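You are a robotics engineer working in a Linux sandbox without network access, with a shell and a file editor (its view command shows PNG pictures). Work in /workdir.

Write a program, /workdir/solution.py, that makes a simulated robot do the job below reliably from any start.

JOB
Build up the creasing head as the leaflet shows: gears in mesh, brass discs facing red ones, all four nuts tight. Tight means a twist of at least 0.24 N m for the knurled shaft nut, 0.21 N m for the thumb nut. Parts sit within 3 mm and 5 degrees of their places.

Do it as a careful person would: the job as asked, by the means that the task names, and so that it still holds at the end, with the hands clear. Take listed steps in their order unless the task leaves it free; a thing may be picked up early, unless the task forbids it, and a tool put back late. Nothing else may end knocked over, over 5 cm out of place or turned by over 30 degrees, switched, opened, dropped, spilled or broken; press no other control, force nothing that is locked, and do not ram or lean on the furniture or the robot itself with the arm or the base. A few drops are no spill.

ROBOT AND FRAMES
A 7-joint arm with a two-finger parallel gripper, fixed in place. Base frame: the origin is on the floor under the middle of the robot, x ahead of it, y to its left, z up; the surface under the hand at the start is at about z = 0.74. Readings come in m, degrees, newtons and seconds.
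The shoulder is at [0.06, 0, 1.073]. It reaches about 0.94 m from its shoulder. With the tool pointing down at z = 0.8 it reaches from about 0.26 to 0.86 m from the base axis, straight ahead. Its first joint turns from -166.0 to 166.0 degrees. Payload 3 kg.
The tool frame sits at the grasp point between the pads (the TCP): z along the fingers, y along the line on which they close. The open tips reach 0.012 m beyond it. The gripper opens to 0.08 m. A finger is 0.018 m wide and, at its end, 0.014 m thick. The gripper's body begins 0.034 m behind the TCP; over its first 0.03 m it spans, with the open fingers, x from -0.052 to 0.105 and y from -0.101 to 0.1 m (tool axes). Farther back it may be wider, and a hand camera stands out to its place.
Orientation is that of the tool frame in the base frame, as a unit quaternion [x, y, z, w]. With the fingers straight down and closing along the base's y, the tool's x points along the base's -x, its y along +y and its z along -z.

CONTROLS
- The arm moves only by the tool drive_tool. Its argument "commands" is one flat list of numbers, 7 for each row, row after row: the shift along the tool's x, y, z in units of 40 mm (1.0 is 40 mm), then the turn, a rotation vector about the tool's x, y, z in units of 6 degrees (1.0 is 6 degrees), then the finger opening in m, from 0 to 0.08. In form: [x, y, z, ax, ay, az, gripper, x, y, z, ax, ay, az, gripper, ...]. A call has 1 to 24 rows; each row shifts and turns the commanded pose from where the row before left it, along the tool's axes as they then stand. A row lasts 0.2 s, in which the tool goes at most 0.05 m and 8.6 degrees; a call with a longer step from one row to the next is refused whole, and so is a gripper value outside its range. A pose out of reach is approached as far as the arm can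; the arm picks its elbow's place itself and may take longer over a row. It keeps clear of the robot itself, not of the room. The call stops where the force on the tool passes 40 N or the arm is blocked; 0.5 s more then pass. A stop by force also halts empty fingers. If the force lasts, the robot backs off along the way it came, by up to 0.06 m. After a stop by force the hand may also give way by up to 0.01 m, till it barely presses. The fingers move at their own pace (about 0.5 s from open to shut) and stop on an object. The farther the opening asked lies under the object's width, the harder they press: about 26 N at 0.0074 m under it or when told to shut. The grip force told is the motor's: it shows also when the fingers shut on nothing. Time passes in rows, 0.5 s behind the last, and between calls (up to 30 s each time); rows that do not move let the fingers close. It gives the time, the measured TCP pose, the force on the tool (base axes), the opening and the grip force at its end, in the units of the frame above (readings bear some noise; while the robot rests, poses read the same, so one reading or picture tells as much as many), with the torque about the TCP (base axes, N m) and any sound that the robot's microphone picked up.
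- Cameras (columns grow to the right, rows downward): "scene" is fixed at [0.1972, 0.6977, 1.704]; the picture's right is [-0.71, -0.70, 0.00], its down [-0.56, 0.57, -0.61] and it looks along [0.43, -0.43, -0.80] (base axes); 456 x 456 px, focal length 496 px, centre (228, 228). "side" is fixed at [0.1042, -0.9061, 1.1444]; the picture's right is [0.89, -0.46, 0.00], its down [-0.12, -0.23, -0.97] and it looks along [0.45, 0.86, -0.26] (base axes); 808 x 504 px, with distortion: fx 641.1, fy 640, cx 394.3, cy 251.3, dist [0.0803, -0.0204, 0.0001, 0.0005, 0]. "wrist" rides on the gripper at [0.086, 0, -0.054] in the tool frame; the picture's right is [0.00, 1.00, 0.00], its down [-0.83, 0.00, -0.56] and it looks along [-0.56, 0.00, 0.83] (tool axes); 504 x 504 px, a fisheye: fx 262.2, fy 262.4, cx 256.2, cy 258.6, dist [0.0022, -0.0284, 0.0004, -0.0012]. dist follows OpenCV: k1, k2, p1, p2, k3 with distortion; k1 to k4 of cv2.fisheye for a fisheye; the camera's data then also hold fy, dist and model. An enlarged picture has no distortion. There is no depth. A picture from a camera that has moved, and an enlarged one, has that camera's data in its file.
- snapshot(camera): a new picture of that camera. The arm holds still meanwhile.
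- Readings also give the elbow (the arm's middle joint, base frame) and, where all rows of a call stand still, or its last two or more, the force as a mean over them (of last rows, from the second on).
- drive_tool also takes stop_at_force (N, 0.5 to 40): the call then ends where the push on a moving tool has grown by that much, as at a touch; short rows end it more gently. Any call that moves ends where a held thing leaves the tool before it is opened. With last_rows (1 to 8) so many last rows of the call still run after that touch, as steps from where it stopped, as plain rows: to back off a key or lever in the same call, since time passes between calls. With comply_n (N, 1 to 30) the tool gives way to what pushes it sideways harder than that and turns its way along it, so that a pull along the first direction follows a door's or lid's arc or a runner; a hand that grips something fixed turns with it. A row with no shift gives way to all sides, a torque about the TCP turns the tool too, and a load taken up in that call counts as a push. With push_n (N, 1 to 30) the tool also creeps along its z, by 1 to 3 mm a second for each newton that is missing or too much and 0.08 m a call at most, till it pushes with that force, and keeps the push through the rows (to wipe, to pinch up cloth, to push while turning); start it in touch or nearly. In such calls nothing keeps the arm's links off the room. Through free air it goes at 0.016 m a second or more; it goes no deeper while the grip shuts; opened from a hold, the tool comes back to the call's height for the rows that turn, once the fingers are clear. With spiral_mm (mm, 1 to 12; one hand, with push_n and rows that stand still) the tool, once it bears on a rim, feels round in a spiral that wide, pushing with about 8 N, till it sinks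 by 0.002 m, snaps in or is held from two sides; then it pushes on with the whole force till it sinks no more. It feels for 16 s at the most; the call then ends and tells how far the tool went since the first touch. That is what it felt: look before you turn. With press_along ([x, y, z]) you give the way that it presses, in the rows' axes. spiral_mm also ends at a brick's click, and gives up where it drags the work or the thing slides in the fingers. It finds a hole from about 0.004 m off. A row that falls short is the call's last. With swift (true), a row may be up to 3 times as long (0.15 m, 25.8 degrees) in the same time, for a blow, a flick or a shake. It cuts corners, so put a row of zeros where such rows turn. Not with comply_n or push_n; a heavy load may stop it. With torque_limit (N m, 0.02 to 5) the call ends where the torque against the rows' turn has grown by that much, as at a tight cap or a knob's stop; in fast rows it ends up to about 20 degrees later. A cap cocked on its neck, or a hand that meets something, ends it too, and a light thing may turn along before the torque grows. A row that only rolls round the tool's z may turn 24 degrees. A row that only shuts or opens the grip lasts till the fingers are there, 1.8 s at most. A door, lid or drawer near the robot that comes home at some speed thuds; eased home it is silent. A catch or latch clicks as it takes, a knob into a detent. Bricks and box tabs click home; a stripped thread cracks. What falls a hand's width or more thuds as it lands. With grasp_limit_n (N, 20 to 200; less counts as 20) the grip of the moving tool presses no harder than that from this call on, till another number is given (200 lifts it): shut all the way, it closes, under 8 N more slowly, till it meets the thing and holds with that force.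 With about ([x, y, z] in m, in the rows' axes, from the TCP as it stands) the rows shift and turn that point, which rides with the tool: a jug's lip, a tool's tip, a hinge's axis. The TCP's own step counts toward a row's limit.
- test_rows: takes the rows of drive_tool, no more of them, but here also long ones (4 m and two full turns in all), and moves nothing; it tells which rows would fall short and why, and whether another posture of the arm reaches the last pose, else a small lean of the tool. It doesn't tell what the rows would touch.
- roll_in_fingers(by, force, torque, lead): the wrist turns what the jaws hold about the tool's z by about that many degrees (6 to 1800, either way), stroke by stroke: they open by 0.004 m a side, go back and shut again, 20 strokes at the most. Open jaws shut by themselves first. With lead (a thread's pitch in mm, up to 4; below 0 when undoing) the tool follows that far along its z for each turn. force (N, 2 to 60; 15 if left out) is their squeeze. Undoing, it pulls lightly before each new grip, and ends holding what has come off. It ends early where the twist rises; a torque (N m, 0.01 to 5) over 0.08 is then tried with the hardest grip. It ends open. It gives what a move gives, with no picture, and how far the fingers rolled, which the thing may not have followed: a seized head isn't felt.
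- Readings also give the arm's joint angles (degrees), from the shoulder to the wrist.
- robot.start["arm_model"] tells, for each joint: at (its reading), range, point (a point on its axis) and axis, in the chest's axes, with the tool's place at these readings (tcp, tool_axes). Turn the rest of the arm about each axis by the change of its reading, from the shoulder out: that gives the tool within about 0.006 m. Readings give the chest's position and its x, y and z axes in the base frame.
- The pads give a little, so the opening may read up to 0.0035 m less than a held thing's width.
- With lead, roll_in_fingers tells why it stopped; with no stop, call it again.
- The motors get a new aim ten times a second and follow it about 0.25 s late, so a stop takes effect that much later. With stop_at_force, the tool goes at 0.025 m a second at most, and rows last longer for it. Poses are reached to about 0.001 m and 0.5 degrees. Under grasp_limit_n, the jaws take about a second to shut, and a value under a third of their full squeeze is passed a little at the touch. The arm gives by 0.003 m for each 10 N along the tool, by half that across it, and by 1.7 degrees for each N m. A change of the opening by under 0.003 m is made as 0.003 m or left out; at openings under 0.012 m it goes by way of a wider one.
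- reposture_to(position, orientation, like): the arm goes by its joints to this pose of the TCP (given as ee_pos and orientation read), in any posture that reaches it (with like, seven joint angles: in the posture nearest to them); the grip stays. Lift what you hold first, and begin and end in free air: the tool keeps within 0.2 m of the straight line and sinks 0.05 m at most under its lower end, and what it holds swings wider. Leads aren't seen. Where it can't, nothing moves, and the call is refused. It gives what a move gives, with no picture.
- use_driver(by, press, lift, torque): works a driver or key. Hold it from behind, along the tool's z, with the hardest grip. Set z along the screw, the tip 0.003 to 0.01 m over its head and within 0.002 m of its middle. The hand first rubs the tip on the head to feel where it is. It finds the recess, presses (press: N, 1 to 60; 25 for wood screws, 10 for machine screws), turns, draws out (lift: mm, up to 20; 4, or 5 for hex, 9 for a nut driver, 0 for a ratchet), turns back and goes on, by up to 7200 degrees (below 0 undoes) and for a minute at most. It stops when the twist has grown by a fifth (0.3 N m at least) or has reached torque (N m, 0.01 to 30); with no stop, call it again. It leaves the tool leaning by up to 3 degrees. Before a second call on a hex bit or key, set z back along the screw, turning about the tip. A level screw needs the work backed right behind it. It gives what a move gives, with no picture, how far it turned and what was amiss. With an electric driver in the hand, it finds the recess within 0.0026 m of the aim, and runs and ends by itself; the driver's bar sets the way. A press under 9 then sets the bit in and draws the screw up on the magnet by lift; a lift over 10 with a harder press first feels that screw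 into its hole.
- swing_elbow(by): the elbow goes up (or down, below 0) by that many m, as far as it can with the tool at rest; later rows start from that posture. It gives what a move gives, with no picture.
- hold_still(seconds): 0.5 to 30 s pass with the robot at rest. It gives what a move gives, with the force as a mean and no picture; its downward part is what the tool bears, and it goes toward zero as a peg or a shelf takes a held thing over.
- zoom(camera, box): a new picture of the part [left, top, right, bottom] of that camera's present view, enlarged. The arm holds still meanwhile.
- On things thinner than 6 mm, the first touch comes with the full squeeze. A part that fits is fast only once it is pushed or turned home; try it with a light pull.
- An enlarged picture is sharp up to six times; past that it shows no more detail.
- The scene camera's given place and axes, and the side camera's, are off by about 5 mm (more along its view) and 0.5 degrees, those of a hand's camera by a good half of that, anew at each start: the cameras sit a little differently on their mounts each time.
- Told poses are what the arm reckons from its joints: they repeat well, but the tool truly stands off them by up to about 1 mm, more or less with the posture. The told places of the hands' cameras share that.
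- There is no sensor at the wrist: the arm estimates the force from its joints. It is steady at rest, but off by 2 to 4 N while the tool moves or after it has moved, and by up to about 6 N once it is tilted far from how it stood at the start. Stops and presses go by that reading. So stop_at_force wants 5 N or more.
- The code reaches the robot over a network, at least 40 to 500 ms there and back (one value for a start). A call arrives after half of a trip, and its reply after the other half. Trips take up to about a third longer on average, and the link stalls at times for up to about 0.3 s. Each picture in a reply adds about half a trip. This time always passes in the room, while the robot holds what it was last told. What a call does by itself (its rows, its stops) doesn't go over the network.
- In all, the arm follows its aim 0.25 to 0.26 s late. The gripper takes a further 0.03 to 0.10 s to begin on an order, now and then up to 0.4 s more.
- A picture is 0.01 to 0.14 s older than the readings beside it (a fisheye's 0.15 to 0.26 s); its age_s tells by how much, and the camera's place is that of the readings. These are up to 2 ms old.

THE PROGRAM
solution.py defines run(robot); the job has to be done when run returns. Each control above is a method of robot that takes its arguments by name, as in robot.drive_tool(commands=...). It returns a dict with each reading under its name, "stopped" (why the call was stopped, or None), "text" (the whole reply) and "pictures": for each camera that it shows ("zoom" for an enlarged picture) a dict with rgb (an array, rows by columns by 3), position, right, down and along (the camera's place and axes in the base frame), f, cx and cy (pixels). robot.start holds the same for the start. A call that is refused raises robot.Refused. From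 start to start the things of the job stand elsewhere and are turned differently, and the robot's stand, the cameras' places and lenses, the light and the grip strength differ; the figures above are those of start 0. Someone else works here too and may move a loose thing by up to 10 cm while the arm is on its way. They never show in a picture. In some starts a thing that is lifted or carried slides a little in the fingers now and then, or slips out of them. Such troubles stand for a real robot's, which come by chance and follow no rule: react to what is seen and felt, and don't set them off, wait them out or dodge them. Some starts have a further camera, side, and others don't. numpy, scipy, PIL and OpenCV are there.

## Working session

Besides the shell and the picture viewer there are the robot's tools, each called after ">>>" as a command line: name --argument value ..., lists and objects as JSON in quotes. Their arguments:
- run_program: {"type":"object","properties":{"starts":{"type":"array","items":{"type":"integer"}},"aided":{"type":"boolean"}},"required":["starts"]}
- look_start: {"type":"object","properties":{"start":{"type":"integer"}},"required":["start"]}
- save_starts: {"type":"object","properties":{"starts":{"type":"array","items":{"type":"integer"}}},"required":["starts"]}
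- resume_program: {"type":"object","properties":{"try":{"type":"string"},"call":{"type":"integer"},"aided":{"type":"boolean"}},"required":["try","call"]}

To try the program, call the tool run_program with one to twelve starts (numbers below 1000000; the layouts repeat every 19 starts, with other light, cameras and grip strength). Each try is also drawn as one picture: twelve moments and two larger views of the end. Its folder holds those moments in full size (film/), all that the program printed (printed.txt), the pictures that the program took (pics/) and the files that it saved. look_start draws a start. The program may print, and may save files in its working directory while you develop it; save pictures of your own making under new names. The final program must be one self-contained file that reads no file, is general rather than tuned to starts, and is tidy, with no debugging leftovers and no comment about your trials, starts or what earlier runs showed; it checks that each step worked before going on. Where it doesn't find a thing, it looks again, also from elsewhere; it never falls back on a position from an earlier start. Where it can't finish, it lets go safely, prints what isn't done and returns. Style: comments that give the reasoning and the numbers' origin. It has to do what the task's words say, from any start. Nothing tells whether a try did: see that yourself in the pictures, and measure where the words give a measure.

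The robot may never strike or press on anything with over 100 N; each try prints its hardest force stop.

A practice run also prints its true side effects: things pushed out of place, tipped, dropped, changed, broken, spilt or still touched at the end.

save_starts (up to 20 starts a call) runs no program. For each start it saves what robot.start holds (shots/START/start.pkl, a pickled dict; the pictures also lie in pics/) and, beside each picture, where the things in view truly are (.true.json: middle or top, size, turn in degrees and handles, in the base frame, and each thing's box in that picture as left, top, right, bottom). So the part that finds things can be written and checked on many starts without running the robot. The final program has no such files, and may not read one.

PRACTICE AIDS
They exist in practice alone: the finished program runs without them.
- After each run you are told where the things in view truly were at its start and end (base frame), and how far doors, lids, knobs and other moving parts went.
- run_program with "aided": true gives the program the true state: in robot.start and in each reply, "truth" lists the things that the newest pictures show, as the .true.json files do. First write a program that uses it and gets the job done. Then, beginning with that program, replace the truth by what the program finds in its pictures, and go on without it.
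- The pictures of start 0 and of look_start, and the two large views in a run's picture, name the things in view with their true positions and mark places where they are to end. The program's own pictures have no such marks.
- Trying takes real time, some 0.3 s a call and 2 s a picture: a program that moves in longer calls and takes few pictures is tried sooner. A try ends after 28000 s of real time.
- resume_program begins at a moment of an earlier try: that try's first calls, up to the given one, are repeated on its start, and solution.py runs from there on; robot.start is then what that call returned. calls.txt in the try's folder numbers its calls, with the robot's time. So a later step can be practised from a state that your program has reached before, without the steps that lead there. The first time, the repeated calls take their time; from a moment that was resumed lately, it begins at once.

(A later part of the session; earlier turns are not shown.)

```bash
cd /workdir; cat src/i_job.py
```

```text
# ---------------------------------------------------------------- the job
TRAVEL = 0.24                       # the TCP's height on the way: a held part clears the studs by 40 mm
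HOVER = 45 * MM                     # over a grasp: the fingers clear the tallest loose part
DEPTH = TIP_LENGTH + TIP_GAP        # from the TCP to the underside of a part taken off the table
RELEASE = SHAFT_TOP - 28 * MM       # the TCP's lowest over a shaft: the palm clears its tip by 6 mm
LAYERS = [(GEAR, GEAR), (BLUE, BLUE), (RED, BRASS), (YELLOW, YELLOW), (RED, BRASS), (GREEN, GREEN), (RED, BRASS)]


@dataclass(frozen=True)
class Thread:
    """Where a nut goes: its underside's height as it meets the upright's tip, as the thread takes
    it, and when it is home. `swing` is how far the hand may turn to either side there."""
    nut: Kind
    y: float
    tip: float
    start: float
    seat: float
    pitch: float
    twist: float
    swing: float


ON_SHAFT = Thread(SHAFT_NUT, SHAFT_Y, SHAFT_TOP, 146 * MM, STACK_TOP, 1.75 * MM, 0.24, 50)
ON_STUD = Thread(THUMB_NUT, POST_Y, STUD_TOP, 180.5 * MM, POST_TOP + BAR.height, 1.25 * MM, 0.21, 119)


def loose(kind):
    """An opening that frees a part and still keeps the fingers off its neighbours."""
    return 2 * kind.radius + 10 * MM


def seated(seen):
    return seen.share > 0.3 and abs(seen.shift[2]) < 2.5 * MM


class Mishap(Exception):
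    """Something went wrong that another attempt may mend."""


class Stuck(Exception):
    """The job cannot go on."""


class Job:
    def __init__(self, robot):
        self.arm = Arm(robot)
        self.bench = None
        self.held = None            # the kind of part in the hand,
        self.source = None          # where it lay,
        self.grasp = None           # how it was taken,
        self.upright = False        # whether it is square in the fingers
        self.width = 0.0            # and how wide it read then
        self.dropped = None         # a kind of part that has slipped out and is not yet found
        self.left_at = None         # where a part left the fingers in the present step
        self.failures = []          # places where taking a part went wrong
        self.dragged = []           # kinds of which one has been dragged
        self.gear_turn = 0.0        # how the first gear's teeth stand
        self.underside = 0.0        # the height of the nut that is being run down

    @property
    def base(self):
        return self.bench.base

    @property
    def table(self):
        return self.base.origin[2]

    # ------------------------------------------------------------ moving
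    def check(self, arrived=True):
        if self.held and self.arm.width < min(self.width / 2, 10 * MM):
            self.dropped, self.held, self.left_at = self.held, None, self.arm.place
            raise Mishap(f"the {self.dropped.name} slipped out of the fingers")
        if not arrived:
            self.bench.blocked.append((self.arm.place, self.arm.axes))
            raise Mishap("the arm's way was not free")

    def rise(self):
        climb = self.table + TRAVEL - self.arm.place[2]
        if climb > 2 * MM:
            self.check(self.arm.shift(climb * UP, step=0.04))

    def draw_in(self):
        """Lifts a ring from near the end of the arm's reach on a slant towards the robot, if there
        is room: out there, a ring that is dropped can roll where the arm cannot follow."""
        arm, radius = self.arm, self.held.radius
        out = (arm.place - arm.shoulder) * [1, 1, 0]
        if self.held is BAR or np.linalg.norm(out) < 0.79:
            return
        ring, points = np.array([[-radius, radius, -radius, radius, -DEPTH, DEPTH, radius]]), self.bench.obstacles()
        for clear in (15 * MM, HOVER):
            places = [arm.place + clear * UP + step * (UP - unit(out)) for step in np.arange(0, 0.09, 0.02)]
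            if all(self.bench.room(place, arm.axes, arm.width, points) > 0
                   and gap(ring, place, arm.axes, points) > 5 * MM for place in places):
                self.check(arm.follow([(place, arm.axes, arm.opening) for place in places]))
                return

    def travel(self, spot, yaw, tilt=0.0, opening=None, height=TRAVEL):
        """Goes straight up and then over to above the spot; by way of an inner circle if the
        leaflet is in the way or the arm too short."""
        arm, goal = self.arm, np.array([*spot[:2], self.table + height])
        self.rise()
        # Left to drift, joints 1 and 3 wind against each other till one of them is at its end.
        # That is best put right with an empty hand.
        if max(abs(arm.swivel) / 10, abs(arm.reading["joint angles"][2]) / 45) > (2 if self.held else 1):
            arm.lift_elbow()
        self.bench.swivel = arm.swivel
        points = self.bench.obstacles()
        if any(self.bench.room(*pose, OPEN, points) < 0 for pose in arm.path(goal, yaw, tilt, 0.05)[:-1]):
            here, there = (arm.shoulder * [1, 1, 0] + turn("z", arm.bearing(place)) @ [0.5, 0, goal[2]]
                           for place in (arm.place, goal))
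            self.check(arm.move(here))
            self.check(arm.move(there, yaw, tilt))
        self.check(arm.move(goal, yaw, tilt, opening))
        self.bench.swivel = arm.swivel

    def descend(self, goal, points, cramped):
        """Goes straight down to HOVER over a goal. The elbow drifts by some degrees on the way;
        where that matters, the hand goes in stages, and the elbow is set right between them."""
        arm, bench = self.arm, self.bench

        def room(place, swivel):
            bench.swivel = swivel
            return min(bench.room(place, arm.axes, arm.opening, points), 3 * MM)

        def mind_elbow():
            if not roomy and abs(arm.swivel) > 2:
                arm.lift_elbow()

        roomy = all(room(goal, arm.swivel + drift) >= room(goal, 0.0) for drift in (-8, 8))
        mind_elbow()
        for height in np.linspace(arm.place[2], goal[2] + HOVER, 2 if roomy else 4)[1:]:
            down = (height - arm.place[2]) * UP
            self.check(roomy or room(arm.place + down, arm.swivel) > LEAST_ROOM - 2 * MM)
            self.check(arm.shift(down, 0.02, stop_at_force=8) if cramped else arm.shift(down, 0.036))
            mind_elbow()

    def lower(self, z, row=4 * MM):
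        """Goes down to a height, and tells whether it got there without bearing on anything.
        A mere rub may stop it too, so it goes on slowly as long as that gains ground."""
        while True:
            before = self.arm.place[2]
            arrived = self.arm.shift((z - before) * UP, row, stop_at_force=7)
            self.check()
            if arrived or before - self.arm.place[2] < 1.5 * MM:
                return arrived
            row = 1 * MM

    # ------------------------------------------------------------ looking
    def cover(self, view, place, axes, opening, plate=True):
        """What hides things in a picture from the hand at that pose, as a test for points."""
        return lambda points: (self.bench.hides(view.eye, points, plate)
                               | hand_hides(view.eye, points, place, axes, opening))

    def plan_of(self, view, *hand):
        middle = view.eye + 0.2 * view.axes[2]
        return Plan(view, [*middle[:2], self.table], 0.45, self.cover(view, *hand))

    def look_round(self):
        view = self.arm.look()
        self.bench.take_in(self.plan_of(view, *self.arm.hand))
        return view

    def find_base(self):
        """Spots the base in the first pictures; if not, or if that was a mistake, from further places."""
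        arm, table = self.arm, 0.74     # as the task gives it; it is felt later
        pictures = [] if self.bench else arm.robot.start["pictures"].values()
        found = [spot_base(View(picture), table) for picture in pictures]
        _, base = max(found, key=lambda found: found[0], default=(0, None))
        for bearing in (0, -35, 35, -70, 70):
            if base:
                break
            arm.move(arm.shoulder * [1, 1, 0] + turn("z", bearing) @ [0.55, 0, table + 0.34], bearing, 0.0)
            _, base = spot_base(arm.look(), table)
        if not base:
            raise Stuck("the base is nowhere to be seen")
        self.bench = Bench(base, arm.shoulder)

    def feel_table(self):
        """The table's height as the arm reckons it, from a light touch with shut fingers."""
        spots = self.bench.free_spots(THUMB_NUT, self.base.origin)
        for spot in spots[:30:10]:
            self.travel(spot, self.arm.yaw, opening=0.0)
            self.check(self.arm.shift((HOVER + DEPTH - TRAVEL) * UP))
            if self.lower(self.table + DEPTH + 5 * MM) and not self.lower(self.table + DEPTH - 8 * MM, 1 * MM):
                self.arm.rest()
                return self.arm.reading["ee_pos"][2] - TIP_LENGTH
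        raise Stuck("the table could not be felt")

    def survey(self):
        """Looks at the table from three sides and at the base from above, and works out the
        camera's mount, the base's place, the leaflet's and those of the parts."""
        arm = self.arm
        self.find_base()
        shots, close = [], []
        side = np.sign(self.base.local(arm.place)[1]) or 1
        for y in (0.26 * side, 0, -0.26 * side):
            self.check(arm.move(self.base.at(-0.14, y, 0.34), self.base.yaw, 0.0))
            shots.append((arm.look(), arm.place, arm.axes, OPEN))
        for turned in (0, -85, 90, 175):
            self.check(arm.move(self.base.at(0, 0, 0.26), arm.bearing(self.base.origin) + turned))
            shots.append((arm.look(), arm.place, arm.axes, OPEN))
            if turned == 0:
                self.bench.base = spot_base(shots[-1][0], self.table)[1] or self.base
            if turned in (0, 175):
                close.append(arm.look(self.base.at(0, np.array([-1, 1]) * PLATE_HALF[1], PLATE_TOP)))
        views = [shot[0] for shot in shots] + close
        base, mount, share = calibrate(views, self.base, arm.mount, False)
        if share < 0.4:
            raise Mishap("what was taken for the base does not look like it from close by")
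        self.bench.base, arm.mount = base, mount
        self.bench.leaflet = find_leaflet([self.plan_of(*shot) for shot in shots[:3]], self.base)
        self.bench.take_in(self.plan_of(*shots[1]))
        # With the fingers always down, a lower camera and a higher table look the same.
        felt = Base([*self.base.origin[:2], self.feel_table()], self.base.yaw)
        self.bench.base, arm.mount, _ = calibrate(views, felt, arm.mount, True)
        self.bench.parts = []
        for shot in shots:
            self.bench.take_in(self.plan_of(*shot))

    def make_out(self, view, kind, middle, axis):
        """How a ring lies that may have fallen. Only close to other things can it be propped up."""
        points, reach = self.bench.obstacles(), np.hypot(kind.radius, kind.height / 2) + 8 * MM

        def may_rest(centre, raised, leaning):
            if np.all(np.abs(self.base.local(centre))[:2] < PLATE_HALF - 4 * MM):
                return raised
            return not (raised or leaning) or np.hypot(*(points - centre).T[:2]).min() < reach

        return locate_fallen(view, kind, middle, self.table, self.cover(view, *self.arm.hand, False), may_rest, axis)

    def search(self, kind, places):
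        """Looks down on the places, with the hand turned four ways, till a part of this kind turns
        up where none was known. It need not be upright, nor on the bare table."""
        arm, bench = self.arm, self.bench
        known = [part.place for part in bench.parts if part.kind is kind]
        likeliest, most = None, 0.35
        for turned, place in product((0, 175, 90, -85), places):
            out = (place - arm.shoulder) * [1, 1, 0]
            spot = arm.shoulder + unit(out) * np.clip(np.linalg.norm(out), 0.35, 0.7)
            self.travel(spot, arm.bearing(spot) + turned, opening=OPEN, height=0.28)
            view = self.look_round()
            if any(part.kind is kind and all(distance(part.place, old) > 20 * MM for old in known)
                   for part in bench.parts):
                return True
            plan = self.plan_of(view, *arm.hand, False)
            middles = [plan.grid[cell] for cell in plan.patches(kind)[1] if kind is not BAR]
            middles = [middle for middle in middles if np.hypot(*(middle - place)[:2]) < 0.25
                       and all(distance(middle, part.place) > 25 * MM for part in bench.parts)]
            for middle in middles[:2]:
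                close = arm.look(column(middle, kind.radius + 15 * MM, 0, 1 * MM))
                part, share = self.make_out(close, kind, middle, np.zeros(3))
                if share > 0.5:
                    bench.parts.append(part)
                    return True
                if share > most and not self.failed(part):
                    likeliest, most = part, share
        # A poor fit still tells the place well enough to move the part into the open.
        bench.parts += [likeliest] if likeliest else []
        return bool(likeliest)

    def find_dropped(self):
        if self.dropped:
            kind, self.dropped = self.dropped, None
            self.search(kind, [self.left_at])

    def inspect(self):
        """How the held part sits in the fingers, which it may have slid in."""
        arm, kind = self.arm, self.held
        view = arm.look([arm.place + 40 * MM * way for way in (*arm.axes.T[:2], *-arm.axes.T[:2])])
        shifts = [(-10, 10, 1), (0, 0, 1), (-10, 3, 1)]
        turns = [FIXED, (-24, 24, 6), (-9, 6, 3) if kind is GEAR else FIXED]
        return locate(view, kind, arm.place + DEPTH * arm.axes[:, 2], arm.axes * [-1, 1, -1], shifts, turns)

    def behold(self, kind, seat):
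        """Looks for a part at its seat on the base or up to 16 mm above it: from the front, and
        if that shows it badly, from either side of the front. Gives the best sighting."""
        highest, half = 16 * MM, BAR_HALF if kind is BAR else kind.radius + 10 * MM
        corners = [seat + self.base.axes @ [0, y, z] for y in (-half, half) for z in (0, highest + kind.height)]
        shifts = [(0, 0, 0.3), (0, 0, 0.3), (-2, highest / MM, 0.5)]
        turns = [FIXED, FIXED, ANY_TOOTH if kind is GEAR else FIXED]
        sightings = []
        for yaw in self.base.yaw + np.array([0, 20, -20]):
            self.travel(seat - turn("z", yaw) @ [0.09, 0, 0], yaw, opening=OPEN,
                        height=max(TRAVEL, seat[2] - self.table + 0.11))
            sightings.append(locate(self.arm.look(corners), kind, seat, turn("z", self.base.yaw + 90), shifts, turns))
            if sightings[-1].share > SURE:
                break
        return max(sightings, key=lambda seen: seen.share)

    def look_for_lost(self, kind, seat):
        """If a part left the fingers over its seat in an earlier attempt: where it sits, or None."""
        if not self.held and self.left_at is not None and np.hypot(*(self.left_at - seat)[:2]) < 30 * MM:
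< truncated lines 295-422 >
...    part = self.hover(part, trail[0][0], 0.0)
            bench.swivel, points = arm.swivel, bench.obstacles(without=part)
            poses = [(touch.place(part.place + by), touch.axes, touch.opening) for touch, by in trail]
            poses = list(takewhile(lambda pose: bench.room(*pose, points) > LEAST_ROOM, poses))
            if len(poses) > 2:
                break
            trail = bench.drag(part)
            if not trail:
                raise Mishap(f"there is no room for a fingertip on the {part.kind.name}")
        else:
            raise Mishap(f"the fingertip finds no way to the {part.kind.name}")
        start = poses[0][0]
        self.check(arm.move(start + HOVER * UP, trail[0][0].yaw, trail[0][0].tilt))
        # The arm gives, so aiming 4.5 mm too low makes a press of about 12 N; the pad grips better than the table.
        press = -4.5 * MM * UP
        if not self.lower(start[2] + 4 * MM):
            raise Mishap(f"something is in the way over the {part.kind.name}")
        arm.shift(start + press - arm.place, 1.5 * MM)
        arm.follow([(place + press, axes, opening) for place, axes, opening in poses[1:]], stop_at_force=20)
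        part.place, part.doubt = part.place + trail[len(poses) - 1][1], 8 * MM
        self.check(arm.shift(HOVER * UP, 0.02))
        self.look_round()

    def get_at(self, part, grasp, room):
        """Takes a part, or drags it to a better place. A grasp that eats into the margins is
        only made where dragging has been tried or cannot be done. Tells whether there was a way."""
        wanted = LEAST_ROOM if part.kind in self.dragged else 0.0
        trail = None if room > wanted else self.bench.drag(part)
        if trail:
            self.drag(part, trail)
        elif grasp:
            self.take(part, grasp, room)
        return bool(trail or grasp)

    def make_room(self):
        """Brings parts into the open that the hand could hardly take once the stacks have grown."""
        bench, left = self.bench, []
        for _ in range(12):
            if self.held:
                self.set_down()
            self.find_dropped()
            bench.swivel = 0.0
            cramped = [part for part in bench.parts
                       if part not in left and bench.built_up(part).grasp(part)[1] < 1 * MM]
            if not cramped:
                return
            if not self.get_at(cramped[0], *bench.grasp(cramped[0])):
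                left.append(cramped[0])

    def fetch(self, kind):
        """Ends with a part held upright. One that could only be reached askew is put down in
        the open and taken anew."""
        for _ in range(6):
            if self.held and not (self.held is kind and self.upright):
                self.set_down()
            if self.held:
                return
            if not self.get_at(*self.choose(kind)):
                raise Stuck(f"the hand cannot get at the {kind.name}")
        raise Mishap(f"the {kind.name} could not be taken upright")

    def present(self, kind, seat, yaw, crooked):
        """Fetches a part and holds it over its seat. Gives the middle of its underside in the
        tool's axes, and how it is turned. More tilt than `crooked` calls for a new grasp."""
        self.fetch(kind)
        self.travel(seat, yaw)
        seen = self.inspect()
        (ahead, _, higher), (_, tilted, turned) = seen.shift, seen.turns
        if seen.share < SURE or abs(tilted) > crooked:
            self.upright = False
            raise Mishap(f"the {kind.name} has slid in the fingers")
        return np.array([-ahead - kind.height / 2 * np.sin(np.radians(tilted)), 0, DEPTH - higher]), turned

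    def line_up(self, foot, offset, yaw):
        """Brings the held part's underside straight over a point, and then down to it."""
        arm, goal = self.arm, foot - facing(yaw) @ offset
        self.check(arm.move(np.array([*goal[:2], arm.place[2]]), yaw, 0.0))
        self.check(arm.shift((goal[2] - arm.place[2]) * UP, 0.02))

    def let_go(self):
        kind, self.held, self.left_at = self.held, None, self.arm.place
        self.arm.grip(loose(kind))

    # ------------------------------------------------------------ the steps
    def thread_ring(self, kind, side, seat):
        """Threads a ring on a shaft as far as the hand can go; it slides down the rest."""
        yaw = self.base.yaw + 90
        offset, turned = self.present(kind, seat, yaw, 4.0)
        if kind is GEAR and side > 0:
            yaw += wrap(TOOTH / 2 - self.gear_turn - turned, TOOTH)
        self.line_up(self.base.at(0, side * SHAFT_Y, SHAFT_TOP + 6 * MM), offset, yaw)
        if not self.lower(max(self.table + RELEASE, seat[2] + offset[2] + 2 * MM)):
            raise Mishap(f"the {kind.name} did not go over the shaft")
        self.let_go()
        return self.behold(kind, seat)

    def put_ring(self, kind, side):
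        seat = self.base.at(0, side * SHAFT_Y, self.bench.stack[side])
        seen = self.look_for_lost(kind, seat) or self.thread_ring(kind, side, seat)
        if kind is GEAR and side > 0:
            # Where teeth have landed on teeth, a roll of either gear lets the upper one drop in.
            for roll in ((-1, 26 * MM, 1), (1, 34 * MM, 1), (-1, 26 * MM, -1), (1, 34 * MM, -1)):
                if not seated(seen):
                    self.roll_gear(*roll)
                    seen = self.behold(kind, seat)
        if not seated(seen):
            raise Stuck(f"the {kind.name} has not gone down to its seat")
        self.gear_turn = seen.turns[2]
        self.bench.stack[side] += kind.height

    def roll_gear(self, side, height, way):
        """Rolls a gear on its shaft by a tooth, with a fingertip's edge as the rack. The hand leans
        back from the shafts, and its middle stands in the gap between shaft and post."""
        arm, base, opening, stroke = self.arm, self.base, 53 * MM, 10 * MM
        edge = np.array([-9 * MM, -side * (opening / 2 + 7 * MM), TIP_LENGTH])
        points = self.bench.obstacles()
        points = points[np.linalg.norm(points - base.at(0, side * SHAFT_Y, height), axis=1) > GEAR.radius + 8 * MM]

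        def place(tilt, ahead, along):
            return base.at(ahead - GEAR.radius, side * SHAFT_Y + way * along, height) - facing(base.yaw, tilt) @ edge

        def room(tilt):
            return min(self.bench.room(place(tilt, 0, along), facing(base.yaw, tilt), opening, points)
                       for along in (-stroke / 2, stroke / 2))

        tilt = max((-24, -28, -20), key=lambda tilt: min(room(tilt), 0))
        start = place(tilt, -7 * MM, -stroke / 2)
        self.travel(start, base.yaw, tilt, opening)
        self.check(arm.shift((start[2] + HOVER - arm.place[2]) * UP, 0.02))
        self.check(self.lower(start[2]))
        self.check(arm.move(start))
        arm.shift(11 * MM * base.axes[:, 0], 1 * MM, stop_at_force=6)
        arm.shift(1 * MM * base.axes[:, 0])
        arm.shift(way * stroke * base.axes[:, 1], 1.5 * MM, stop_at_force=15)
        self.check(arm.shift(-8 * MM * base.axes[:, 0]))

    def lay_bar(self, seat):
        yaw = self.base.yaw + 90
        offset, _ = self.present(BAR, seat, yaw, 2.5)
        self.line_up(self.base.at(0, 0, STUD_TOP + 8 * MM), offset, yaw)
        self.lower(seat[2] + offset[2] - 2 * MM, 1.5 * MM)
        if self.arm.place[2] - offset[2] > seat[2] + 4 * MM:
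            raise Mishap("the bar did not go over the studs")
        self.let_go()
        return self.behold(BAR, seat)

    def put_bar(self):
        seat = self.base.at(0, 0, POST_TOP)
        if not seated(self.look_for_lost(BAR, seat) or self.lay_bar(seat)):
            raise Stuck("the bar does not lie on the posts")
        self.bench.bridged = True

    def stroke_start(self, thread, side):
        """A nut's seat, and the yaw at which each stroke begins. On a shaft, the palm has to swing
        between the posts; on a stud only the last joint's range counts."""
        seat = self.base.at(0, side * thread.y, thread.seat)
        return seat, (self.base.yaw + 90 if thread is ON_SHAFT else self.arm.bearing(seat) + 45) + thread.swing

    def start_nut(self, thread, side):
        """Sets a nut on its thread and turns it in till a light pull no longer lifts it."""
        arm, sweep = self.arm, 2 * thread.swing
        seat, first = self.stroke_start(thread, side)
        if self.look_for_lost(thread.nut, seat):
            return
        offset, _ = self.present(thread.nut, seat, first, 2.5)
        start = self.table + thread.start + offset[2]
        # The camera is least sure along its line of sight, so that is the way to try other places.
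        for nudge in (0, 1.3 * MM, -2.6 * MM):
            offset[0] += nudge
            self.line_up(seat + (thread.tip - thread.seat + 5 * MM) * UP, offset, first)
            if self.lower(start + 4 * MM, 2.5 * MM):
                self.lower(start - 4 * MM, 1 * MM)
            if arm.place[2] < start + 2.5 * MM:
                break
            self.check(arm.shift((self.table + thread.tip + offset[2] + 5 * MM - arm.place[2]) * UP, 0.01))
        else:
            raise Mishap(f"the {thread.nut.name} did not go over the tip")
        touch = arm.place[2] - offset[2]
        feed = thread.pitch * sweep / 360
        poses = []
        for share in np.linspace(0, 1, int(sweep / 8) + 2):
            axes = facing(first - share * sweep)
            poses.append((np.array([*seat[:2], touch - 1.5 * MM - share * feed]) - axes @ offset, axes, 0.0))
        self.check(arm.follow(poses))
        low = arm.reading["ee_pos"][2]
        arm.shift(4 * MM * UP, 1.1 * MM)
        arm.rest()
        risen = arm.reading["ee_pos"][2] - low
        arm.shift(-2.5 * MM * UP)
        self.check()
        if risen > 1.5 * MM:
            raise Mishap(f"the thread did not take the {thread.nut.name}")
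        self.let_go()
        self.underside = low - offset[2]

    def wind_back(self, seat, first):
        """Brings the open fingers round the nut at the start of a stroke."""
        arm = self.arm
        self.check(arm.roll(arm.yaw - first))
        self.check(arm.move(np.array([*seat[:2], max(self.underside, seat[2]) + DEPTH]), first, 0.0))

    def run_down(self, thread, seat, first):
        """Turns the nut stroke by stroke till the twist rises near its seat; farther up, a rise is
        only the reading's noise. Gives up 3 mm after it should have got there."""
        arm = self.arm
        while self.underside > seat[2] - 3 * MM:
            self.wind_back(seat, first)
            arm.grip(0.0)
            free = arm.roll(2 * thread.swing, torque_limit=0.3)
            arm.grip(loose(thread.nut))
            self.underside -= thread.pitch * thread.swing / 180
            if not free and self.underside < seat[2] + 1.5 * MM:
                return

    def tighten(self, thread):
        """Turns on by 90 degrees, and gives the twist that the nut has stood. One reading is unsure
        by about 0.1 N m, so this is the best mean of three, less what the open hand reads. Even that
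        only counts if the nut has come to a stand: the pads then ride over its knurl, which opens
        them by 0.5 to 1 mm every 30 degrees. Round a nut that turns along, the opening reads the same."""
        arm = self.arm

        def feel(steps):
            readings = []
            for _ in range(steps):
                arm.roll(3)
                readings.append((arm.twist, arm.width))
            return np.array(readings).T

        slack = [arm.twist, *feel(1)[0]]
        arm.grip(0.0)
        twists, widths = feel(30)
        arm.grip(loose(thread.nut))
        slack += [arm.twist, *feel(2)[0]]
        stands = np.maximum(np.diff(widths), 0).sum() > 0.45 * MM
        return np.convolve(twists, np.ones(3) / 3, "valid").max() - np.mean(slack) if stands else 0.0

    def screw_nut(self, thread, side):
        """Runs a started nut down and tightens it, till it is both seen at its seat and felt tight."""
        arm, nut = self.arm, thread.nut
        seat, first = self.stroke_start(thread, side)
        seen = self.behold(nut, seat) if distance(arm.place, seat) > 40 * MM else None
        for _ in range(6):
            if seen:
                self.underside = seen.place[2]
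                self.travel(seat, first, opening=loose(nut))
                self.check(self.lower(max(self.underside, seat[2]) + DEPTH))
            self.run_down(thread, seat, first)
            self.wind_back(seat, first)
            twist = self.tighten(thread)
            seen = self.behold(nut, seat)
            if seated(seen) and twist > thread.twist + 0.02:
                return
        raise Stuck(f"the {nut.name} does not get tight")

    def steps(self):
        """The steps in the leaflet's order: what each is called, and the call that does it."""
        sides = {-1: "by the red label", 1: "by the yellow label"}

        def nuts(thread):
            return [(f"{verb} the {thread.nut.name} {sides[side]}", action, thread, side)
                    for side in sides for verb, action in (("start", self.start_nut), ("tighten", self.screw_nut))]

        rings = [(f"put a {kind.name} on the shaft {sides[side]}", self.put_ring, kind, side)
                 for layer in LAYERS for side, kind in zip(sides, layer)]
        return ([("find the parts", self.survey), ("make room", self.make_room)] + rings
                + nuts(ON_SHAFT) + [("lay the bridge bar on", self.put_bar)] + nuts(ON_STUD))

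    def attempt(self, action, *arguments):
        """Does a step. After a mishap the hand goes up, has a look, and begins the step anew."""
        if not self.dropped:
            self.left_at = None
        for _ in range(10):
            try:
                return action(*arguments)
            except Mishap as mishap:
                print(f"Trying again: {mishap}.")
            with suppress(Mishap):
                self.rise()
            if not self.held:
                self.arm.grip(OPEN)
                if not self.dropped:
                    self.look_round()
        raise Stuck("too many attempts went wrong")

    def withdraw(self):
        """Puts down what is still held, and takes the hand up and away from the work."""
        if self.bench:
            for _ in range(3):
                with suppress(Mishap, Stuck):
                    if self.held:
                        self.set_down()
            with suppress(Mishap):
                self.travel(self.base.at(-0.18, 0, 0), self.base.yaw, height=0.3)


def run(robot):
    job = Job(robot)
    steps = job.steps()
    try:
        while steps:
            job.attempt(*steps[0][1:])
            steps.pop(0)
        print("The creasing head is built up, and its four nuts are tight.")
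    except (Stuck, robot.Refused) as reason:
        print(f"Stopped: {reason}. Not done: " + "; ".join(step[0] for step in steps) + ".")
    with suppress(robot.Refused):
        job.withdraw()
```

```bash
cd /workdir; sed -n 292,425p src/i_job.py
```

```text
    def look_for_lost(self, kind, seat):
        """If a part left the fingers over its seat in an earlier attempt: where it sits, or None."""
        if not self.held and self.left_at is not None and np.hypot(*(self.left_at - seat)[:2]) < 30 * MM:
            seen = self.behold(kind, seat)
            if seen.share > SURE:
                self.dropped = None
                return seen
        return None

    # ------------------------------------------------------------ taking parts off the table
    def choose(self, kind):
        """A part of this kind: one that has fallen on the base or another part, as it may be in
        the way; else the nearest that can be taken upright; else the one with most room."""
        self.find_dropped()
        if not any(part.kind is kind for part in self.bench.parts):
            round_base = ((-0.15, 0), (0, 0.2), (0, -0.2), (0.05, 0), (-0.15, 0.4), (-0.15, -0.4))
            if not self.search(kind, [self.base.at(x, y, 0) for x, y in round_base]):
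                raise Stuck(f"no {kind.name} is to be found")

        def rank(part):
            return self.failed(part), not self.fallen(part), distance(part.place, self.arm.place) + 20 * part.doubt

        self.bench.swivel = 0.0
        options = []
        for part in sorted((part for part in self.bench.parts if part.kind is kind), key=rank):
            grasp, room = self.bench.grasp(part)
            options.append((part, grasp, room))
            if grasp and (grasp.plain or self.fallen(part)):
                return options[-1]
        return max(options, key=lambda option: option[2] - self.failed(option[0]))

    def failed(self, part):
        return sum(distance(part.place, place) < 20 * MM for place in self.failures)

    def fallen(self, part):
        return part.lean > 0 or part.place[2] > self.table + 2 * MM

    def hover(self, part, grasp, room):
        """Brings the hand over the part, and looks where and how it now lies."""
        arm, bench, kind, goal = self.arm, self.bench, part.kind, grasp.place(part.place)
        self.travel(goal, grasp.yaw, grasp.tilt, grasp.opening)
        self.descend(goal, bench.obstacles(without=part), room < 3 * MM)
        view = self.look_round()
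        self.failures.append(part.place)
        near = [other for other in bench.parts if other.kind is kind and distance(other.place, part.place) < 20 * MM]
        if not near:
            raise Mishap(f"the {kind.name} is no longer where it was seen")
        rough = part if self.fallen(part) else near[0]
        bench.parts = [other for other in bench.parts if other not in near]
        reach = np.clip(round(2 * rough.doubt / MM), 6, 16)
        seen = locate(view, kind, np.array([*rough.place[:2], self.table]), turn("z", rough.yaw),
                      [(-reach, reach, 1), (-reach, reach, 1), (0, 0, 0.2)],
                      [FIXED, FIXED, {GEAR: (-9, 6, 3), BAR: (-3, 3, 1)}.get(kind, FIXED)], self.cover(view, *arm.hand))
        part = Part(kind, np.array([*seen.place[:2], self.table]), 0.7 * MM, rough.yaw + seen.turns[2])
        share = seen.share
        if share < 0.55 and kind is not BAR:
            middle = rough.place + rough.height / 2 * UP
            other, better = self.make_out(view, kind, middle, rough.axis * self.fallen(rough))
            if better > max(share + 0.1, 0.5):
                part, share = other, better
            elif self.fallen(rough):
                part, share = rough, SURE       # it has been made out before, from a better side
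        if share < SURE:
            raise Mishap(f"the {kind.name} cannot be made out from close by")
        self.failures.pop()
        bench.parts.append(part)
        return part

    def take(self, part, grasp, room):
        """Takes a part up. The way to do so is planned anew till the look from close by bears it out."""
        arm, bench = self.arm, self.bench
        for _ in range(4):
            planned, part = part, self.hover(part, grasp, room)
            turned = wrap(part.yaw - planned.yaw, 180) if part.kind is BAR or part.lean else 0.0
            grasp = replace(grasp, yaw=grasp.yaw + turned)
            goal, bench.swivel = grasp.place(part.place), arm.swivel
            if (abs(part.lean - planned.lean) < 8 and abs(turned) < 15
                    and bench.room(goal, grasp.axes, grasp.opening, bench.obstacles()) > min(room, 1 * MM) - 1.5 * MM):
                break
            grasp, room = bench.grasp(part)
            if not grasp:
                raise Mishap(f"there is no room for the hand at the {part.kind.name}")
        else:
            raise Mishap(f"the hand finds no way to the {part.kind.name}")
        self.check(arm.move(goal + HOVER * UP, grasp.yaw, grasp.tilt))
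        self.lower(goal[2])
        if arm.place[2] < goal[2] + 2.5 * MM:
            arm.grip(0.0)
            # The pads give by up to 3.5 mm.
            if -4 * MM < arm.width - 2 * part.kind.radius < 2 * MM or part.lean and arm.width > 8 * MM:
                bench.parts.remove(part)
                self.held, self.source, self.grasp, self.width = part.kind, part.place, grasp, arm.width
                self.upright = grasp.plain and not self.fallen(part)
                return self.draw_in()
            arm.grip(grasp.opening)
        self.failures.append(part.place)
        if self.fallen(part):
            bench.parts.remove(part)
            self.dropped, self.left_at = part.kind, part.place
        raise Mishap(f"the fingers did not get round the {part.kind.name}")

    def set_down(self):
        """Puts the held part on a free spot in front of the base, or else back where it lay."""
        arm, bench, kind = self.arm, self.bench, self.held
        tilt = np.clip(self.grasp.tilt + self.grasp.swing, *TILTS)
        for spot in bench.free_spots(kind, arm.place)[:200:4]:
            yaws = bench.yaws(spot, self.base.yaw + 90, 180) if kind is BAR else bench.yaws(spot, arm.yaw, 15)
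            ways = [Grasp(yaw, tilt, loose(kind), self.grasp.lift) for yaw in yaws]
            way, room = bench.roomiest([ways], spot)
            if room > 3 * MM:
                break
        else:
            spot, way = self.source, self.grasp
        goal = way.place(spot)
        self.travel(goal, way.yaw, way.tilt)
        self.check(arm.shift((goal[2] + HOVER - arm.place[2]) * UP, 0.036))
        if self.lower(goal[2] + 12 * MM):
            self.lower(goal[2] - 1 * MM, 1.5 * MM)
        if arm.place[2] > goal[2] + 13 * MM:
            bench.bare[np.linalg.norm(bench.front - spot, axis=-1) < 40 * MM] = False
            raise Mishap("something lies where the part was to be put down")
        self.held = None
        arm.grip(way.opening)
        bench.parts.append(Part(kind, spot, 8 * MM, way.yaw))

    def drag(self, part, trail):
        """Draws a part along a trail with a fingertip on its top."""
        arm, bench = self.arm, self.bench
        self.dragged.append(part.kind)
        for _ in range(3):
            part = self.hover(part, trail[0][0], 0.0)
            bench.swivel, points = arm.swivel, bench.obstacles(without=part)
            poses = [(touch.place(part.place + by), touch.axes, touch.opening) for touch, by in trail]
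            poses = list(takewhile(lambda pose: bench.room(*pose, points) > LEAST_ROOM, poses))
```

```bash
cd /workdir; cat tr.py; ls runs/038_start117; python3 tr.py 038_start117 312 358
```

```text
from lib import *
for n,name,kw,rec,last in pickle.load(open(f'runs/{sys.argv[1]}/trace.pkl','rb')):
    if int(sys.argv[2])<=n<=int(sys.argv[3]) and 'ee_pos' in rec:
        A=Rotation.from_quat(rec['orientation']).as_matrix(); c=np.array(kw.get('commands',[0]*7)).reshape(-1,7)
        print(n,name[0],len(c),(c[:,:3].sum(0)*40).round(1).tolist(),round(c[:,5].sum()*6),'|',(np.array(rec['ee_pos'])*1000).round(1).tolist(),round(np.degrees(np.arctan2(-A[0,1],A[1,1])),1),rec['contact_force'],rec['torque'][2],rec['gripper_width'],(rec['stopped'] or '')[8:40],*[v for k,v in rec.items() if 'sound' in k or 'heard' in k])
calls.txt
film
film.png
fits
log.txt
pics
printed.txt
solution.py
state1.pkl
state10.pkl
state11.pkl
state12.pkl
state13.pkl
state14.pkl
state15.pkl
state16.pkl
state2.pkl
state3.pkl
state4.pkl
state5.pkl
state6.pkl
state7.pkl
state8.pkl
state9.pkl
trace.pkl
trace.txt
312 d 1 [0.0, 0.0, 0.0] 0 | [659.9, 175.0, 885.2] 89.8 [-1.1, 0.1, 0.3] 0.06 0.0589 
313 d 3 [0.0, 0.0, -94.0] 0 | [659.6, 175.0, 979.0] 89.8 [-1.8, -0.3, 0.0] -0.04 0.0589 
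314 d 12 [52.5, 60.5, 0.0] 90 | [569.7, 175.9, 978.6] -0.0 [-1.0, -0.2, -0.4] 0.1 0.0796 
316 d 12 [137.6, -259.8, 0.0] -90 | [657.9, -170.5, 977.5] 90.0 [-1.1, 1.9, 0.0] 0.07 0.0495 
317 d 6 [0.0, 0.0, 180.2] 0 | [657.9, -170.8, 797.3] 89.6 [-0.7, -0.6, -0.6] 0.14 0.0495 
319 d 1 [-0.5, 1.1, -1.2] 0 | [656.9, -169.4, 798.4] 90.2 [0.3, 0.0, -0.8] 0.1 0.0495 
320 d 12 [0.0, 0.0, 45.0] 0 | [656.7, -169.6, 752.9] 90.2 [-0.5, 0.2, 0.2] 0.08 0.0495 
321 d 1 [0.0, 0.0, 0.0] 0 | [656.7, -169.6, 753.1] 90.2 [-0.8, 0.1, 0.2] 0.08 0.0331 
322 d 6 [0.0, 0.0, -225.2] 0 | [655.6, -169.9, 978.7] 90.2 [0.1, 0.4, 0.0] -0.06 0.0 in row 6: the held thing left th thud
323 d 1 [0.0, 0.0, 0.0] 0 | [655.8, -169.8, 978.5] 90.2 [0.1, 0.1, 0.2] -0.08 0.08 
324 d 1 [0.0, -0.0, -10.7] 0 | [655.9, -169.9, 990.1] 90.3 [-2.0, 0.3, 0.6] -0.05 0.08 
325 r 1 [0, 0, 0] 0 | [655.5, -170.0, 990.1] 90.1 [-1.7, 0.0, -0.2] 0.03 0.08 
326 d 14 [-0.1, 0.0, -28.7] 106 | [655.8, -169.9, 1017.7] -15.7 [1.7, 0.0, 0.4] -0.07 0.08 
328 d 14 [15.1, 30.7, 39.2] -106 | [621.7, -149.7, 978.6] 90.2 [0.0, 0.1, 2.3] -0.06 0.0499 
329 d 6 [0.0, 0.0, 180.2] 0 | [622.0, -150.3, 799.0] 90.0 [-1.5, 0.3, 1.2] -0.06 0.0499 
331 d 1 [-0.1, -0.2, 0.1] 0 | [621.1, -150.1, 798.5] 90.0 [-2.5, 0.9, 0.4] -0.06 0.0499 
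332 d 12 [0.0, 0.0, 45.0] 0 | [621.9, -149.6, 753.1] 90.0 [-2.8, -0.2, 1.2] 0.09 0.0499 
333 d 1 [0.0, 0.0, 0.0] 0 | [621.8, -149.6, 753.0] 90.0 [-3.1, -0.1, 0.9] 0.11 0.0335 
334 d 6 [0.0, 0.0, -225.2] 0 | [620.5, -150.1, 978.3] 90.0 [0.7, -0.6, -0.6] -0.05 0.0335 
335 d 7 [-242.2, -137.6, 0.0] -50 | [659.3, 126.1, 978.6] 140.0 [-2.4, 0.2, -0.1] -0.01 0.0335 
337 d 1 [0.6, -0.3, 0.0] 0 | [658.9, 125.5, 978.6] 140.0 [-1.4, 0.7, -1.1] 0.01 0.0335 
338 d 3 [0.0, 0.0, 46.3] 0 | [659.3, 125.4, 932.6] 140.1 [-0.8, -1.4, -1.3] 0.07 0.0335 
339 d 12 [0.0, 0.0, 29.0] 0 | [659.4, 125.8, 903.3] 140.0 [-2.0, 1.0, 0.8] -0.02 0.0335 
340 d 9 [0.0, 0.0, 8.0] 0 | [659.5, 125.6, 895.4] 140.0 [-0.6, 0.8, 0.5] 0.07 0.0335 
341 d 14 [0.0, -0.6, 2.0] 100 | [660.1, 125.2, 894.2] 40.2 [-2.0, 0.5, 1.4] -0.05 0.0335 
342 d 4 [0.0, 0.0, -4.0] 0 | [659.9, 125.2, 898.0] 40.2 [0.4, 0.4, 1.6] -0.11 0.0335 
343 h 1 [0, 0, 0] 0 | [659.9, 125.2, 898.1] 40.2 [0.3, 0.3, 1.7] -0.11 0.0335 
344 d 1 [0.0, 0.0, 2.5] 0 | [660.2, 125.0, 896.4] 40.3 [2.5, 2.6, 1.1] -0.05 0.0335 
345 d 3 [0.0, 0.0, -84.3] 0 | [658.9, 125.2, 979.2] 40.3 [-1.1, 0.6, -0.2] -0.14 0.0335 
346 d 13 [0.2, 0.2, 0.0] -100 | [659.3, 125.8, 980.0] 139.9 [0.9, 0.2, 0.5] -0.09 0.0335 
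348 d 1 [-0.0, 0.1, 0.0] 0 | [659.0, 125.6, 979.5] 140.4 [0.2, 1.2, -0.1] -0.09 0.0335 
349 d 3 [0.0, 0.0, 47.8] 0 | [659.7, 125.4, 932.4] 140.4 [-2.1, 0.8, -0.5] -0.01 0.0335 
350 d 12 [0.0, 0.0, 29.0] 0 | [659.8, 125.2, 903.1] 140.4 [-1.1, 1.4, -0.6] 0.02 0.0335 
351 d 9 [0.0, 0.0, 8.0] 0 | [659.7, 125.3, 895.1] 140.4 [-2.1, 0.8, -1.3] -0.03 0.0335 
352 d 14 [0.1, -0.8, 2.0] 100 | [661.3, 125.3, 893.5] 40.9 [-1.1, -0.8, -1.1] -0.13 0.0335 
353 d 4 [0.0, 0.0, -4.0] 0 | [661.1, 125.5, 897.9] 40.2 [-1.0, 0.3, -0.6] -0.15 0.0335 
354 h 1 [0, 0, 0] 0 | [661.1, 125.5, 897.7] 40.2 [-1.1, 0.2, -0.6] -0.15 0.0335 
355 d 1 [0.0, 0.0, 2.5] 0 | [661.3, 125.5, 895.2] 40.2 [-0.2, 0.2, -0.3] -0.11 0.0335 
356 d 3 [0.0, 0.0, -84.3] 0 | [660.2, 125.0, 979.3] 40.2 [-2.6, -0.1, -0.4] 0.0 0.0335 
357 d 13 [0.3, 0.3, 0.0] -100 | [660.7, 125.2, 980.1] 140.0 [-1.7, -1.8, -0.9] -0.06 0.0335 
```

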